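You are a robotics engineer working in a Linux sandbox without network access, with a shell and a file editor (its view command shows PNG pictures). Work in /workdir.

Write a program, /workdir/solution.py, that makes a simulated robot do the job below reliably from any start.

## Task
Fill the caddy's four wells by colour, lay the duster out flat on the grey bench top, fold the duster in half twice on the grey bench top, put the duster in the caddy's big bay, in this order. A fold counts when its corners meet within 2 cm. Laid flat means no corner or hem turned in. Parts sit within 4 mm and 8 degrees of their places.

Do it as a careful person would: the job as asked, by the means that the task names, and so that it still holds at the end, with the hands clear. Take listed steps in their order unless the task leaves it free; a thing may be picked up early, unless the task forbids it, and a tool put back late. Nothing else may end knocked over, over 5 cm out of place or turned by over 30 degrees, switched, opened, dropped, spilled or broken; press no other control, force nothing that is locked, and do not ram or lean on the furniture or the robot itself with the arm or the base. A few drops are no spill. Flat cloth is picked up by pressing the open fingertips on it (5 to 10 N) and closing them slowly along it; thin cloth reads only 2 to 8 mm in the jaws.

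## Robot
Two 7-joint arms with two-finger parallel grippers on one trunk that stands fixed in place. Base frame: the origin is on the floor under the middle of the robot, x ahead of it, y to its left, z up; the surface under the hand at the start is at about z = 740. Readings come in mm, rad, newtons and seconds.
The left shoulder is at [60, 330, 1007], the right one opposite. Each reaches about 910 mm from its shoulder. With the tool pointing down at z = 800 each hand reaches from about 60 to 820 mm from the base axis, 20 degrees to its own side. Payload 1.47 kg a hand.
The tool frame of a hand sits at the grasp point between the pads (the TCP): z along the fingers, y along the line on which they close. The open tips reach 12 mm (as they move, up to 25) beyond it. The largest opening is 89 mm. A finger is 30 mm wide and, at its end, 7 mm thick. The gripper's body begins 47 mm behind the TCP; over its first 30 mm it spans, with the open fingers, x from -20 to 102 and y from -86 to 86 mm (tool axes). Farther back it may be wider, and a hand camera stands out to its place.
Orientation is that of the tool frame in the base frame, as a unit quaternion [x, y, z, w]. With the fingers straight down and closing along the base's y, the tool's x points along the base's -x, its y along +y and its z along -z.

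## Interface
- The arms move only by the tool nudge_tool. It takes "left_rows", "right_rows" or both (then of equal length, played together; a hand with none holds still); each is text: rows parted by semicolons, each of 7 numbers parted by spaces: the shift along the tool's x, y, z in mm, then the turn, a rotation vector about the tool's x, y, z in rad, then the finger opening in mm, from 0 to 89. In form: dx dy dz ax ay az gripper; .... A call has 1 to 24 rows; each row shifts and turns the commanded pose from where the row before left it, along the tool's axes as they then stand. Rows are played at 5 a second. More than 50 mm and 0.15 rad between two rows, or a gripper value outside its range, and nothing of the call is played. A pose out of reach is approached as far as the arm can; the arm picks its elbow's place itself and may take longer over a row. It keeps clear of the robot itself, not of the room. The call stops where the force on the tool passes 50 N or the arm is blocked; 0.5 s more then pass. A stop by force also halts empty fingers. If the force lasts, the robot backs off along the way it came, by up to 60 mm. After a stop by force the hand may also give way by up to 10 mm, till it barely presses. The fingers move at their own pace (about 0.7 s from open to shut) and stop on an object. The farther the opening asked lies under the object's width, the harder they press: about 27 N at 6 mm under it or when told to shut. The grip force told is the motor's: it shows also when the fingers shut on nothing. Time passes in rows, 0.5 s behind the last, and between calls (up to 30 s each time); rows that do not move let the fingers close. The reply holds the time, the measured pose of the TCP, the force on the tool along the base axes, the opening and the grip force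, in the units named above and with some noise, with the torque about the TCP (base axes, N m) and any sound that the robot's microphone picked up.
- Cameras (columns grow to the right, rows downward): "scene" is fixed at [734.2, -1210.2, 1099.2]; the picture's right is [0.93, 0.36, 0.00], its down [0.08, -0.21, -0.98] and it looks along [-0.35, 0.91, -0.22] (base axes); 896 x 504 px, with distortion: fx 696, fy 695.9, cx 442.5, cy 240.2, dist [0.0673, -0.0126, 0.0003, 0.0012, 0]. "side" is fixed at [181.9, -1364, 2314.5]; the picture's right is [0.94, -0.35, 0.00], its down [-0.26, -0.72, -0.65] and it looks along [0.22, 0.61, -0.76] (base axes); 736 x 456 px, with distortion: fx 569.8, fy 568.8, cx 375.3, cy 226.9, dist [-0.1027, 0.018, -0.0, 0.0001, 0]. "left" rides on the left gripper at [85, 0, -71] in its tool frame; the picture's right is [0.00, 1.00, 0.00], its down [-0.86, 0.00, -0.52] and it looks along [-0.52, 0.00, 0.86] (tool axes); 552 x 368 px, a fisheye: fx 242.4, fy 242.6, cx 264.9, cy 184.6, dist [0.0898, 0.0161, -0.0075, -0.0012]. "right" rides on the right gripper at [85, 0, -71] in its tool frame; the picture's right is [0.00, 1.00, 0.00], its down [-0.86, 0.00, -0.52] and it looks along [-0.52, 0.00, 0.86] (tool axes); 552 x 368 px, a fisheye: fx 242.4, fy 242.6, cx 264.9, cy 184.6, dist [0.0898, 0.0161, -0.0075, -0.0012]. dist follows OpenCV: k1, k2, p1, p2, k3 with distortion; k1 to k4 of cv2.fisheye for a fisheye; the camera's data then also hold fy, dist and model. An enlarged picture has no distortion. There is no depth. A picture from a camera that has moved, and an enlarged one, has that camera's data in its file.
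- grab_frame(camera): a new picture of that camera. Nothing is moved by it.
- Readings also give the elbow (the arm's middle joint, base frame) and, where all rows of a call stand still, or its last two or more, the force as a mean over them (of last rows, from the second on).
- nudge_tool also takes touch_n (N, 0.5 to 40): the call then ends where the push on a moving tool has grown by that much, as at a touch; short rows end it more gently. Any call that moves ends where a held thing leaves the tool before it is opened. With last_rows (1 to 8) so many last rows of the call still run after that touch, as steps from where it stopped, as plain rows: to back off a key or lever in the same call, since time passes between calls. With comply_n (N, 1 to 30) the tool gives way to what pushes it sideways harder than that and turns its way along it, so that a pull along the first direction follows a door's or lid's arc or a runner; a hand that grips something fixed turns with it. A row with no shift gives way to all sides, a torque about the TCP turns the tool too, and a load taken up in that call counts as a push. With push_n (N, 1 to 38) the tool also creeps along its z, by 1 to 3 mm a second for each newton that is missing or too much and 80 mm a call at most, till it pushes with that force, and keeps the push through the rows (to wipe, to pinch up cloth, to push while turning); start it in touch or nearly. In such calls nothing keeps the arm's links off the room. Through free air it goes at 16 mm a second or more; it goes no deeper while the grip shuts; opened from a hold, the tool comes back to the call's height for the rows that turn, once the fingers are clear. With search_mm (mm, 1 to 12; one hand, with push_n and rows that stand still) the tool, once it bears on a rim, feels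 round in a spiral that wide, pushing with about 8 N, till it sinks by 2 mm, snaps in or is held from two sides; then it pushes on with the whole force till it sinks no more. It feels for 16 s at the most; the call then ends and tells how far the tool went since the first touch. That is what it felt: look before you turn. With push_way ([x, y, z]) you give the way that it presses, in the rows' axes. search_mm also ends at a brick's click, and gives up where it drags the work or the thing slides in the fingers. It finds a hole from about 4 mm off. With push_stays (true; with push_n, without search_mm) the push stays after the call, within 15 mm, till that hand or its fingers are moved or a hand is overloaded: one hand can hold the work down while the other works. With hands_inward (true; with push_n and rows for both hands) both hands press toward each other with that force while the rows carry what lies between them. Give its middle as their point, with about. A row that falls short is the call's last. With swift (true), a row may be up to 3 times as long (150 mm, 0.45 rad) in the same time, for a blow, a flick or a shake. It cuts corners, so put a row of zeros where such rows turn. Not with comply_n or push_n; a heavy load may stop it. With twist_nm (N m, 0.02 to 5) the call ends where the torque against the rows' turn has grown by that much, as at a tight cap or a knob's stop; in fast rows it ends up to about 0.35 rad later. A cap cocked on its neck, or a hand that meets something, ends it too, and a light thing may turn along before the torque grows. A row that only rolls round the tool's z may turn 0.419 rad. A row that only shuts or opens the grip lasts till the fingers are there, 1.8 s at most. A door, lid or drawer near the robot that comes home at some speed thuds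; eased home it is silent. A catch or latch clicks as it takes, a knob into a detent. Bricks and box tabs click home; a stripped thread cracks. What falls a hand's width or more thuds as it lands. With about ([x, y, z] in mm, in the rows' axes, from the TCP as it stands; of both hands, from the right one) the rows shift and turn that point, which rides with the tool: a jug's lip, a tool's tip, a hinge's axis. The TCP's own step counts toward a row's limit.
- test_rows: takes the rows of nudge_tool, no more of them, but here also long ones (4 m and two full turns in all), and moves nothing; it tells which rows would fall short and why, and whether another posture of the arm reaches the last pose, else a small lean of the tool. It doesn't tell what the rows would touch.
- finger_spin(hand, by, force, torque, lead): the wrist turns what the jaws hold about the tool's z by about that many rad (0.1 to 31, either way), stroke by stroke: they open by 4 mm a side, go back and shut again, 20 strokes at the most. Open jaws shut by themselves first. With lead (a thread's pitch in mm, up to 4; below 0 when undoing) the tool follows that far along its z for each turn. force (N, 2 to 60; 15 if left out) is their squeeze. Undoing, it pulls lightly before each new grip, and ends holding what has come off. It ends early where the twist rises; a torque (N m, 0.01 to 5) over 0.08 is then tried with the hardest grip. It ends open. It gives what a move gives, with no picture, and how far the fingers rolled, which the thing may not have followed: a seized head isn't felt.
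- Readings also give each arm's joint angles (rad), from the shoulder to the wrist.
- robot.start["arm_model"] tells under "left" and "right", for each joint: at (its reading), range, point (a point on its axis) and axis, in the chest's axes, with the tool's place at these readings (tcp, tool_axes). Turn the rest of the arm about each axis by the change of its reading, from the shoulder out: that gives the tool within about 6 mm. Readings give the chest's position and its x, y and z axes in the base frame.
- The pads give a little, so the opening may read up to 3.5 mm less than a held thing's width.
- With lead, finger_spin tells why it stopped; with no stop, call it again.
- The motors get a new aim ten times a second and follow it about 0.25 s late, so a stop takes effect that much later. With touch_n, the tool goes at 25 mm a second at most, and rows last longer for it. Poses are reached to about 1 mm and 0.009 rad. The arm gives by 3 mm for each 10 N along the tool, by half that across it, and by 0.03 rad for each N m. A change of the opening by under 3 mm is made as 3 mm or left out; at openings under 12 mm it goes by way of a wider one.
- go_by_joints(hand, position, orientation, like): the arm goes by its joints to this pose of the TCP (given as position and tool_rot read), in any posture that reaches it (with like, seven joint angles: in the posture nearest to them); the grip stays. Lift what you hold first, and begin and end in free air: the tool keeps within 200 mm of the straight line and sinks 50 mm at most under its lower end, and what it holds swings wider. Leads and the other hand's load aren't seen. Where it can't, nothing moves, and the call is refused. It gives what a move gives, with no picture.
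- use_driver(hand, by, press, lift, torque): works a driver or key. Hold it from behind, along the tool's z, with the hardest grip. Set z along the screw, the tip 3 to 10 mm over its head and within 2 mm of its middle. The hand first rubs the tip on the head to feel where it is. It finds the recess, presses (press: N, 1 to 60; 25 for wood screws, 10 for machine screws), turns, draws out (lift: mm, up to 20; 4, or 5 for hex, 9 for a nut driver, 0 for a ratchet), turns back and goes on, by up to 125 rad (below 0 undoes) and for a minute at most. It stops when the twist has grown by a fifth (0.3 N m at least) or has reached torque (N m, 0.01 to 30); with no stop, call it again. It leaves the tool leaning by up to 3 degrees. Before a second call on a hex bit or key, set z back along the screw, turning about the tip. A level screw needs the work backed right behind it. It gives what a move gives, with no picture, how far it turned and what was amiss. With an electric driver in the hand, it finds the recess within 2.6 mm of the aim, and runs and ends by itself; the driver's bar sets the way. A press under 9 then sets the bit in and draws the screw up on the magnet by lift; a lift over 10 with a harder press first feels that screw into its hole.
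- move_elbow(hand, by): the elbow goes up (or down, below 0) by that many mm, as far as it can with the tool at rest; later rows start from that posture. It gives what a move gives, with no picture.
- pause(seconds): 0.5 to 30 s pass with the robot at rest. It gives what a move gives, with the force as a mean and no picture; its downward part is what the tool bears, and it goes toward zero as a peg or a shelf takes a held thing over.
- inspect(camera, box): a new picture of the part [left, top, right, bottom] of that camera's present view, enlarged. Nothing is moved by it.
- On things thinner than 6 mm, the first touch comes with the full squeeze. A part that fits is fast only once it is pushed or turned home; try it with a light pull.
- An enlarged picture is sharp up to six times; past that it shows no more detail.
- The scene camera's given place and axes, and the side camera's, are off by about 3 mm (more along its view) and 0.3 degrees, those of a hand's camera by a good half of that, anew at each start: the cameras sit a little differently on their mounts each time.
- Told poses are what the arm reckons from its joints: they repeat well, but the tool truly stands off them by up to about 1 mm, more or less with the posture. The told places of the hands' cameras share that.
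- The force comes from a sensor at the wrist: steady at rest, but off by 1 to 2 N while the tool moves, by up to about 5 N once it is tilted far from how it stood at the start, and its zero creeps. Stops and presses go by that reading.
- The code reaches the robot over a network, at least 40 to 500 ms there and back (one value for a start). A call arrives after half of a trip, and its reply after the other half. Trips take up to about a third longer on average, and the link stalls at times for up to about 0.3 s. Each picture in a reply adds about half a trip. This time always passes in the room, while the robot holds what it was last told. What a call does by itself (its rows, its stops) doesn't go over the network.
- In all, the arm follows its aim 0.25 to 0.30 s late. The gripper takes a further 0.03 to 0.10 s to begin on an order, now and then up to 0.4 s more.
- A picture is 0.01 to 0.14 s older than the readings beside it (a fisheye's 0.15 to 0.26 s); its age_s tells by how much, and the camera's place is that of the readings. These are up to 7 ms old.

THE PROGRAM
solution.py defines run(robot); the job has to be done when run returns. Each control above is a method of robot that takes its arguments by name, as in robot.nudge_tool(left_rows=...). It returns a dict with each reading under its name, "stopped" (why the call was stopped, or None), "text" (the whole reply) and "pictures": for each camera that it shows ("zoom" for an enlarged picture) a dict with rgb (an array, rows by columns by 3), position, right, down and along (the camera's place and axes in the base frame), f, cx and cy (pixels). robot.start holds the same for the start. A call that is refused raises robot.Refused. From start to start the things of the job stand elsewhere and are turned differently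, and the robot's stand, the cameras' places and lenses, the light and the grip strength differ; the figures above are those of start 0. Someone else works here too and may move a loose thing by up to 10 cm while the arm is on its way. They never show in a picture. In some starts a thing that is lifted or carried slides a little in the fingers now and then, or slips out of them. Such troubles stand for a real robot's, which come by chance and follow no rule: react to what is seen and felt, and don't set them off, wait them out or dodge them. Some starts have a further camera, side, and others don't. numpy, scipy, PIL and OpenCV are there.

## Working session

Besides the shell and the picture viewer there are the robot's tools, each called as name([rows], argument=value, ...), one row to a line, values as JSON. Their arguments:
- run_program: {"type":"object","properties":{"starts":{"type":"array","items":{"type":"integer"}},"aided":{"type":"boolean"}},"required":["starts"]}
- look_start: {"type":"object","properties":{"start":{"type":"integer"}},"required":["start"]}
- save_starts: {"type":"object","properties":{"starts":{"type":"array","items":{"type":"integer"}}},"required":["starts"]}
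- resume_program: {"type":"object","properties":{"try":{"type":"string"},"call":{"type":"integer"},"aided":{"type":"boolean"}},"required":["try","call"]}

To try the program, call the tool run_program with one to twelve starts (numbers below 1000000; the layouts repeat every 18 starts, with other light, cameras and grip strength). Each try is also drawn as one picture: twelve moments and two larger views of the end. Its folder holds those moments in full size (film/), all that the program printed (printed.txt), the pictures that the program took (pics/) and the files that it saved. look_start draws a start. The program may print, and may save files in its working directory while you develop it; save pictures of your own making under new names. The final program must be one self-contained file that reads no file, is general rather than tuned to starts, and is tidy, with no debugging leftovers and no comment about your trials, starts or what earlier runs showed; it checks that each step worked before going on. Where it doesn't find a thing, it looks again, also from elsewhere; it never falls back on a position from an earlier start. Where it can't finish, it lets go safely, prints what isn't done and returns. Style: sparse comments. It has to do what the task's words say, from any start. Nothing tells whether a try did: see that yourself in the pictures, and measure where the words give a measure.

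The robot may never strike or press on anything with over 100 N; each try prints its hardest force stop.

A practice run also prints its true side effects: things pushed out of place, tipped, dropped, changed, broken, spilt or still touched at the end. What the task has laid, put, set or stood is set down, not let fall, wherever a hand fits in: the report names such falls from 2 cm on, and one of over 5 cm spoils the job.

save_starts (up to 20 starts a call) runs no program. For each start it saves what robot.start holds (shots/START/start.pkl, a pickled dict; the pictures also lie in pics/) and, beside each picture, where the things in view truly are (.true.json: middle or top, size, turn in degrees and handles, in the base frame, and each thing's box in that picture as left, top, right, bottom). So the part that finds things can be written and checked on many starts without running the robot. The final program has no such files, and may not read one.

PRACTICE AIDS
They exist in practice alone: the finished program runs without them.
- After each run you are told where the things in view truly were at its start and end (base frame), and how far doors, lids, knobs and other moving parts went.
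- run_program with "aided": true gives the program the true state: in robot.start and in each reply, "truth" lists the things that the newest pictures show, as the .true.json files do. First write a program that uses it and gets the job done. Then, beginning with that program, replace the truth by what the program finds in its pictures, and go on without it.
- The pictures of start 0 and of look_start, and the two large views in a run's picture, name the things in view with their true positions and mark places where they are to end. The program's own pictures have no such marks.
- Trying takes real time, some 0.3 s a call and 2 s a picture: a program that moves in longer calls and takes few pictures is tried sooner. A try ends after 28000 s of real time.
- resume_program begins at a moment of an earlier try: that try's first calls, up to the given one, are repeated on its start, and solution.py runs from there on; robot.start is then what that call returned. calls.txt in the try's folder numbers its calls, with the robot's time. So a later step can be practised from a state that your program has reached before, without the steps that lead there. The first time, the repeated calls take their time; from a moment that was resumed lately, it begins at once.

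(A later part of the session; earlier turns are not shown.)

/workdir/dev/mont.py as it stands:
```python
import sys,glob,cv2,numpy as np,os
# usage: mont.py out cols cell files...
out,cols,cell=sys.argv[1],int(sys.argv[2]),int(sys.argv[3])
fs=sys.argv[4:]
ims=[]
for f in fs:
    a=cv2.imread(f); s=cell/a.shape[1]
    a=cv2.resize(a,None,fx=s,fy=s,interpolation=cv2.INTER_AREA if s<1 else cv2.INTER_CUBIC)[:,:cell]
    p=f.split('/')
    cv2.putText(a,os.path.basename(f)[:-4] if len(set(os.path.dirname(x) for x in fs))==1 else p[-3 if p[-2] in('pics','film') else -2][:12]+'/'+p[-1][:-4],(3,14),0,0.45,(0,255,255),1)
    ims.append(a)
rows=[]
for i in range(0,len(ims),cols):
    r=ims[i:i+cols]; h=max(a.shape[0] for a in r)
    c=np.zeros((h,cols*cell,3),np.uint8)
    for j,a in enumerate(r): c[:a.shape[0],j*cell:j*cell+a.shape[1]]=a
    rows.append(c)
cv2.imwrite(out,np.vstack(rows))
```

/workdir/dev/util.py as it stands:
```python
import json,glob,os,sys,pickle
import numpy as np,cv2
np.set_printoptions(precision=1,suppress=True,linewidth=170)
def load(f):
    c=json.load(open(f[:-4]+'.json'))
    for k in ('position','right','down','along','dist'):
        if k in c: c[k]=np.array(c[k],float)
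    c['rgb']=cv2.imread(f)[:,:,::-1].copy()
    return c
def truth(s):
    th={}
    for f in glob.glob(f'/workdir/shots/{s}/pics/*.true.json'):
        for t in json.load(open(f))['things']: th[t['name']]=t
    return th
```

```bash
cd /workdir; python3 - <<'E'
import sys; sys.path.insert(0,'dev')
from util import *
for s in range(18):
    t=truth(s)
    b=t["caddy's big bay"]['top'] if "caddy's big bay" in t else None
    c=t.get('cleaning caddy',{})
    print(s,b,c.get('yaw'),[ (n[:3],[int(v) for v in t[n]['centre'][:2]]) for n in ('polish jar','dust brush','swab tube','screen spray','duster','scrap tray') if n in t], sorted(set(t)-set(truth(0))))
E
```

```text
0 [488.0, -375.0, 744.0] -90.0 [('pol', [344, -540]), ('dus', [317, -123]), ('swa', [368, -121]), ('scr', [337, -456]), ('dus', [518, 184]), ('scr', [475, -748])] []
1 [538.0, -175.0, 744.0] -90.0 [('pol', [462, -364]), ('dus', [388, 96]), ('swa', [375, -103]), ('scr', [566, 109]), ('dus', [506, 381])] []
2 [488.0, -225.0, 744.0] -90.0 [('pol', [354, 47]), ('dus', [448, -37]), ('swa', [371, -26]), ('scr', [371, -402]), ('dus', [443, 373])] []
3 [588.0, -325.0, 744.0] -90.0 [('pol', [446, -286]), ('dus', [439, -160]), ('swa', [541, -168]), ('scr', [540, -475]), ('dus', [620, 327])] []
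4 [588.0, -275.0, 744.0] -90.0 [('pol', [436, -18]), ('dus', [576, -69]), ('swa', [599, -120]), ('scr', [446, -302]), ('dus', [532, 388])] []
5 [589.0, -225.0, 744.0] -90.0 [('pol', [532, -22]), ('dus', [455, -135]), ('swa', [548, -404]), ('scr', [431, -284]), ('dus', [590, 300])] []
6 [688.0, -275.0, 744.0] None [('pol', [535, -364]), ('dus', [637, -53]), ('swa', [574, -26]), ('scr', [516, -205]), ('dus', [666, 370])] []
7 [688.0, -225.0, 744.0] -90.0 [('pol', [645, -368]), ('dus', [552, -155]), ('swa', [576, -433]), ('scr', [628, 29]), ('dus', [699, 365])] []
8 [588.0, -175.0, 744.0] -90.0 [('pol', [513, 111]), ('dus', [427, -100]), ('swa', [437, 70]), ('scr', [492, -357]), ('dus', [623, 407])] []
9 [588.0, -325.0, 744.0] -90.0 [('pol', [435, -305]), ('dus', [509, -175]), ('swa', [594, -116]), ('scr', [447, -119]), ('dus', [614, 326])] []
10 [638.0, -375.0, 744.0] None [('pol', [514, -554]), ('dus', [549, -124]), ('swa', [502, -354]), ('scr', [465, -185]), ('dus', [594, 250])] []
11 [639.0, -375.0, 744.0] None [('pol', [479, -413]), ('dus', [526, -213]), ('swa', [643, -188]), ('scr', [487, -485]), ('dus', [584, 215])] []
12 [488.0, -375.0, 744.0] -90.0 [('pol', [330, -308]), ('dus', [439, -211]), ('swa', [496, -212]), ('scr', [345, -435]), ('dus', [422, 200])] []
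13 [688.0, -375.0, 744.0] None [('pol', [535, -336]), ('dus', [565, -237]), ('swa', [632, -117]), ('scr', [589, -520]), ('dus', [706, 189])] []
14 [638.0, -175.0, 744.0] -90.0 [('pol', [714, 117]), ('dus', [489, 8]), ('swa', [481, -300]), ('scr', [461, -358]), ('dus', [623, 455])] []
15 [638.0, -325.0, 744.0] -90.0 [('pol', [537, -101]), ('dus', [593, -109]), ('swa', [562, -182]), ('scr', [488, -541]), ('dus', [681, 301])] []
16 [488.0, -325.0, 744.0] -90.0 [('pol', [427, -51]), ('dus', [363, -176]), ('swa', [496, -69]), ('scr', [348, -315]), ('dus', [421, 231])] []
17 [588.0, -275.0, 744.0] -90.0 [('pol', [522, 6]), ('dus', [428, -71]), ('swa', [454, -198]), ('scr', [500, -417]), ('dus', [565, 372])] []
```

```bash
cd /workdir; cat runs/007_start14/calls.txt | cut -c1-150; cat runs/007_start14/printed.txt | tail -5; ls runs/007_start14/film runs/007_start14/pics | head -40; python3 - <<'E'
import json
for l in open('/workdir/runs/007_start14/pics.txt'):
    d=json.loads(l); print(d['n'],d['file'],[(t['name'],t['centre']) for t in d['truth'] if t['name'] in('polish jar',)], d['now'].get('right_position'))
E
```

```text
1 3.8 s go_by_joints
2 7.6 s go_by_joints
3 9.9 s nudge_tool
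4 10.2 s inspect
5 13.2 s nudge_tool
6 13.4 s inspect
7 15.2 s nudge_tool
8 17.7 s nudge_tool
9 18.9 s nudge_tool
10 20.1 s nudge_tool
11 21.2 s nudge_tool
12 21.5 s inspect
13 23.3 s nudge_tool
14 26.1 s nudge_tool
15 26.3 s grab_frame
    yaw, lean, _ = self.plan_grasp(colour, xy)
                   ~~~~~~~~~~~~~~~^^^^^^^^^^^^
  File "solution.py", line 635, in plan_grasp
    raise GiveUp('the %s is out of reach' % thing['name'])
<run_path>.GiveUp: the polish jar is out of reach
runs/007_start14/film:
00_0s.png
01_0s.png
02_8s.png
03_8s.png
04_13s.png
05_13s.png
06_19s.png
07_19s.png
08_26s.png
09_26s.png
10_26s.png
11_26s.png

runs/007_start14/pics:
000_left.json
000_left.png
000_right.json
000_right.png
000_scene.json
000_scene.png
000_side.json
000_side.png
005_zoom.json
005_zoom.png
008_zoom.json
008_zoom.png
015_zoom.json
015_zoom.png
019_right.json
019_right.png
4 pics/005_zoom.png [('polish jar', [714.0, 117.0, 768.0])] [657.3, -177.2, 1000.1]
6 pics/008_zoom.png [('polish jar', [714.0, 117.0, 768.0])] [669.7, 80.8, 907.6]
12 pics/015_zoom.png [('polish jar', [769.0, 189.0, 768.0])] [712.8, 115.5, 800.4]
15 pics/019_right.png [('polish jar', [769.0, 189.0, 768.0])] [507.9, -76.4, 1081.7]
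```

View /workdir/runs/007_start14/film.png

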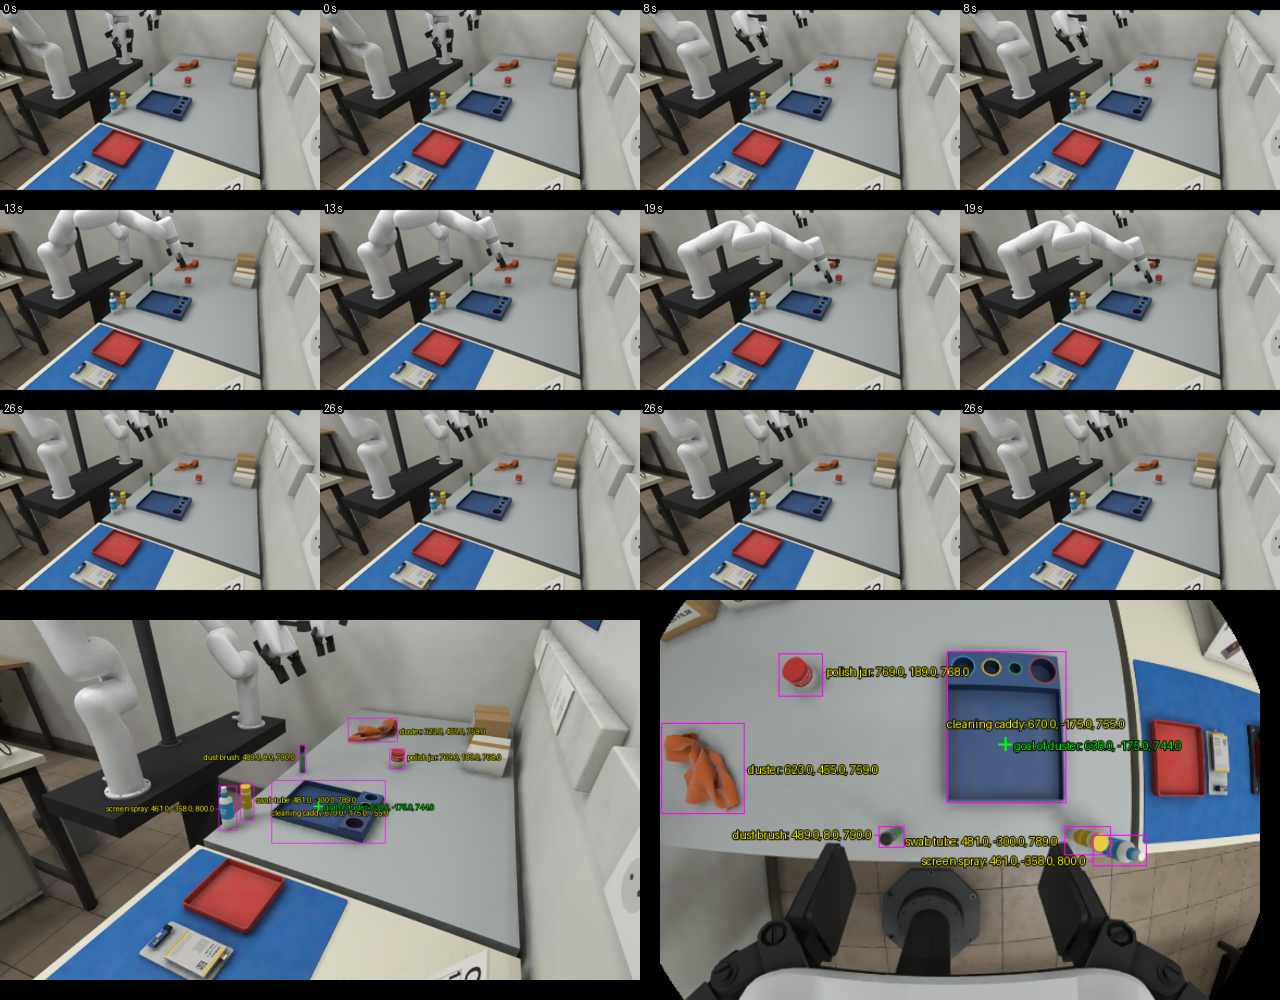

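```bash
cd /workdir; python3 - <<'E'
import json
for r in ('007_start0','007_start7'):
    print(r,[(d['n'],d['file'][5:-4]) for d in map(json.loads,open(f'/workdir/runs/{r}/pics.txt'))])
E
```

```text
007_start0 [(4, '005_zoom'), (6, '007_zoom'), (12, '015_zoom'), (14, '017_zoom'), (18, '022_right'), (20, '025_zoom'), (26, '032_zoom'), (29, '036_right'), (31, '038_zoom'), (37, '045_zoom'), (40, '049_right'), (42, '051_zoom'), (45, '055_zoom'), (48, '059_right'), (50, '061_zoom'), (52, '064_right'), (54, '066_zoom'), (56, '069_right'), (58, '071_zoom'), (60, '074_right'), (62, '076_zoom'), (64, '079_right'), (66, '081_zoom'), (72, '088_zoom'), (74, '091_zoom'), (76, '093_zoom'), (84, '103_zoom'), (86, '106_zoom'), (92, '113_zoom'), (94, '115_zoom'), (96, '118_zoom'), (102, '125_zoom'), (104, '127_right')]
007_start7 [(4, '005_zoom'), (6, '007_zoom'), (12, '015_zoom'), (14, '017_zoom'), (16, '019_zoom'), (24, '029_zoom'), (26, '032_zoom'), (28, '034_right'), (30, '036_right'), (32, '039_zoom'), (34, '041_right'), (36, '043_right'), (38, '046_zoom'), (40, '048_right'), (42, '050_right'), (44, '053_zoom'), (46, '055_right'), (48, '057_right'), (50, '060_zoom'), (56, '067_zoom'), (58, '069_zoom'), (60, '072_zoom'), (68, '081_zoom'), (70, '084_zoom'), (76, '091_zoom'), (78, '094_zoom'), (80, '096_zoom'), (88, '106_zoom'), (90, '108_right')]
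```

```bash
cd /workdir/runs; python3 ../dev/mont.py ../v/a.png 5 300 007_start0/pics/{025,032,061,081,091,093,106,115,118}_zoom.png 007_start0/pics/022_right.png 007_start7/pics/{007,017,019,029,032,069,072,084,094,096}_zoom.png
```

```text
(no output)
```

View /workdir/v/a.png

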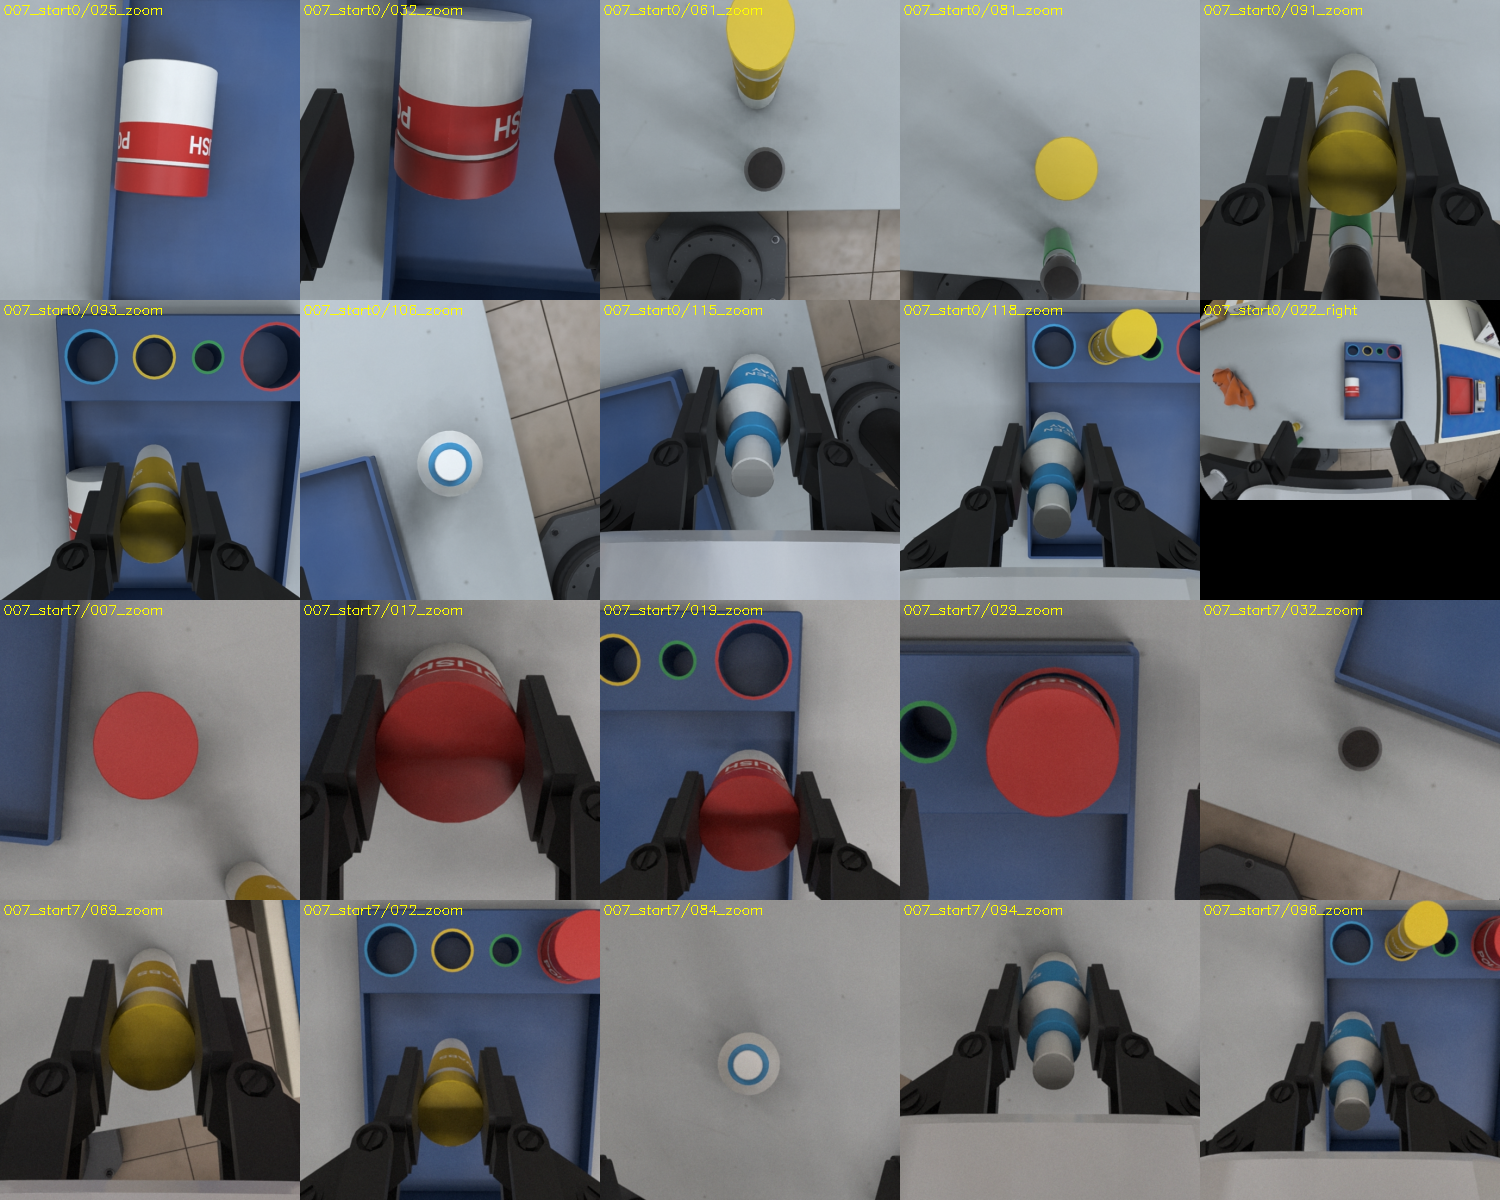

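```bash
cd /workdir; python3 - <<'E'
import pickle,numpy as np
s=pickle.load(open('shots/0/start.pkl','rb'))
print(np.round(s['arm_model']['right']['range'],2).tolist())
E
grep -h "TRUE" runs/01[345]_*/log.txt | wc -l; grep -h -E "carry failed|left the tool" runs/01[345]_*/log.txt | cut -c1-140 | head -20; cat dev/t6.py dev/t1.py
```

```text
[[-3.05, 3.05], [-2.02, 2.06], [-3.05, 3.05], [-0.05, 3.16], [-3.05, 3.05], [-1.66, 3.11], [-3.05, 3.05]]
279
[141 362s 1276w]    ! nudge_tool stopped in row 24 (left hand): the held thing left the tool; the commanded pose is now the measured one
[141 368s 1276w] carried stopped in row 24 (left hand): the held thing left the tool; (0.00) ([ 0.1 -0.3  0.2])
[34 88s 315w]    ! nudge_tool stopped in row 4 (left hand): the held thing left the tool; the commanded pose is now the measured one
[34 89s 315w] carried stopped in row 4 (left hand): the held thing left the tool;  (0.00) ([-0.3  0.1 -0.7])
[115 293s 858w]    ! nudge_tool stopped in row 4 (right hand): the held thing left the tool; the commanded pose is now the measured one
[115 295s 858w] carried stopped in row 4 (right hand): the held thing left the tool; (1.10 0.00) ([ 0.5 -0.5 -0.9] [0.2 0.6 0.2])
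[9 24s 89w] carry failed None (0.90)
[9 28s 91w] carry failed None (0.70)
[47 145s 566w] carry failed None (0.80)
[66 193s 683w] carry failed None (0.80)
[29 90s 322w]    ! nudge_tool stopped in row 15 (left hand): the held thing left the tool; the commanded pose is now the measured one
[30 98s 342w] carry failed None (0.30 2.80)
import sys; sys.path.insert(0,'/workdir'); sys.path.insert(0,'/workdir/dev')
import os,shutil; shutil.rmtree('/tmp/t6start0',ignore_errors=True); os.makedirs('/tmp/t6start0',exist_ok=True); os.chdir('/tmp/t6start0'); open('log.txt','w')
import solution as S, util, pickle, numpy as np, time, json
class R: pass
for a in sys.argv[1:]:
    run,s=a.split(':'); s=int(s)
    r=R(); r.start=pickle.load(open('/workdir/shots/%d/start.pkl'%(s%18),'rb'))
    rig=S.Rig(r); S._DBG['rig']=rig; S._DBG['n']=0; S._DBG['truth']=util.truth(s%18)
    d=S.Duster(rig,S.fake_bench(rig))
    for l in open('/workdir/runs/%s_start%d/pics.txt'%(run,s)):
        j=json.loads(l)
        if j['cam']!='left': continue
        pic=S.sort_colours(util.load('/workdir/runs/%s_start%d/'%(run,s)+j['file']),rig.grey[j['cam']])
        t=[t for t in j['truth'] if t['name']=='duster'][0]; S._DBG['truth']['duster']=t
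        t0=time.time()
        o,whole=S.find_duster(pic,np.array(t['centre'][:2])); d.outline=o
        S._DBG['n']=j['n']; t1=time.time()
        d.is_flat(); w,holds,body=d.best_pair()
        if w>0.25: S.show(o,holds,'%s %.2f'%('pair' if body is None else 'hem',w))
        else: d.best_tip()
        print('%.1f/%.1f'%(t1-t0,time.time()-t1),end=' ')
from util import *
exec(open('base.py').read())
def plane(c,O,U,V,nu,nv):
    g=O+np.arange(nv)[:,None,None]*V+np.arange(nu)[None,:,None]*U
    uv=project(c,g.reshape(-1,3)).reshape(nv,nu,2).astype(np.float32)
    return cv2.remap(c['rgb'],uv[...,0],uv[...,1],cv2.INTER_CUBIC)
out=[]
for s in (0,16):
    th=truth(s); c0=np.array(th["caddy's big bay"]['top'])+[130,0,26]
    c=load(sorted(glob.glob(f'../runs/006_start{s}/pics/*zoom.png'))[4])
    im=plane(c,c0+[40,110,0],vec(0,-1/8,0),vec(-1/8,0,0),1760,560).copy()
    for k in range(0,1760,80): cv2.line(im,(k,0),(k,20),(255,0,0),1)
    out.append(im)
    hsv=cv2.cvtColor(im,cv2.COLOR_RGB2HSV).astype(int)
    r,g,b=[im[...,i].astype(float) for i in range(3)]
    for n,m in dict(red=r-np.maximum(g,b)>30,green=g-np.maximum(r,b)>20,yellow=np.minimum(r,g)-b>40,blue=(g-r>55)&(b>g)).items():
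        v,u=np.nonzero(m); P=np.c_[40-v/8,110-u/8]
        sol=np.linalg.lstsq(np.c_[2*P,np.ones(len(P))],(P**2).sum(1),rcond=None)[0]
        d=np.linalg.norm(P-sol[:2],axis=1)
        print(s,n,sol[:2],np.percentile(d,[1,50,99]).round(2))
th=truth(16); ims=[]
for i,n in enumerate(('polish jar', 'swab tube', 'dust brush', 'screen spray')):
    s=7;th=truth(s)
    c=load(sorted(glob.glob(f'../runs/006_start{s}/pics/*zoom.png'))[i])
    p=np.array(th[n]['centre']);p[2]=740
    u=unit(np.cross(p-c['position'],[0,0,1]))
    im=plane(c,p-u*44+[0,0,130],u/5,vec(0,0,-1/5),440,700).copy()
    for k in range(0,700,50): cv2.line(im,(0,k),(30,k),(255,0,0),1); cv2.putText(im,str(130-k//5),(32,k+4),0,.4,(0,0,0))
    for k in range(20,440,50): cv2.line(im,(k,680),(k,700),(255,0,0),1)
    ims.append(im)
cv2.imwrite('../v/a.png',np.vstack([out[1],np.hstack(ims)])[:,:,::-1])
```

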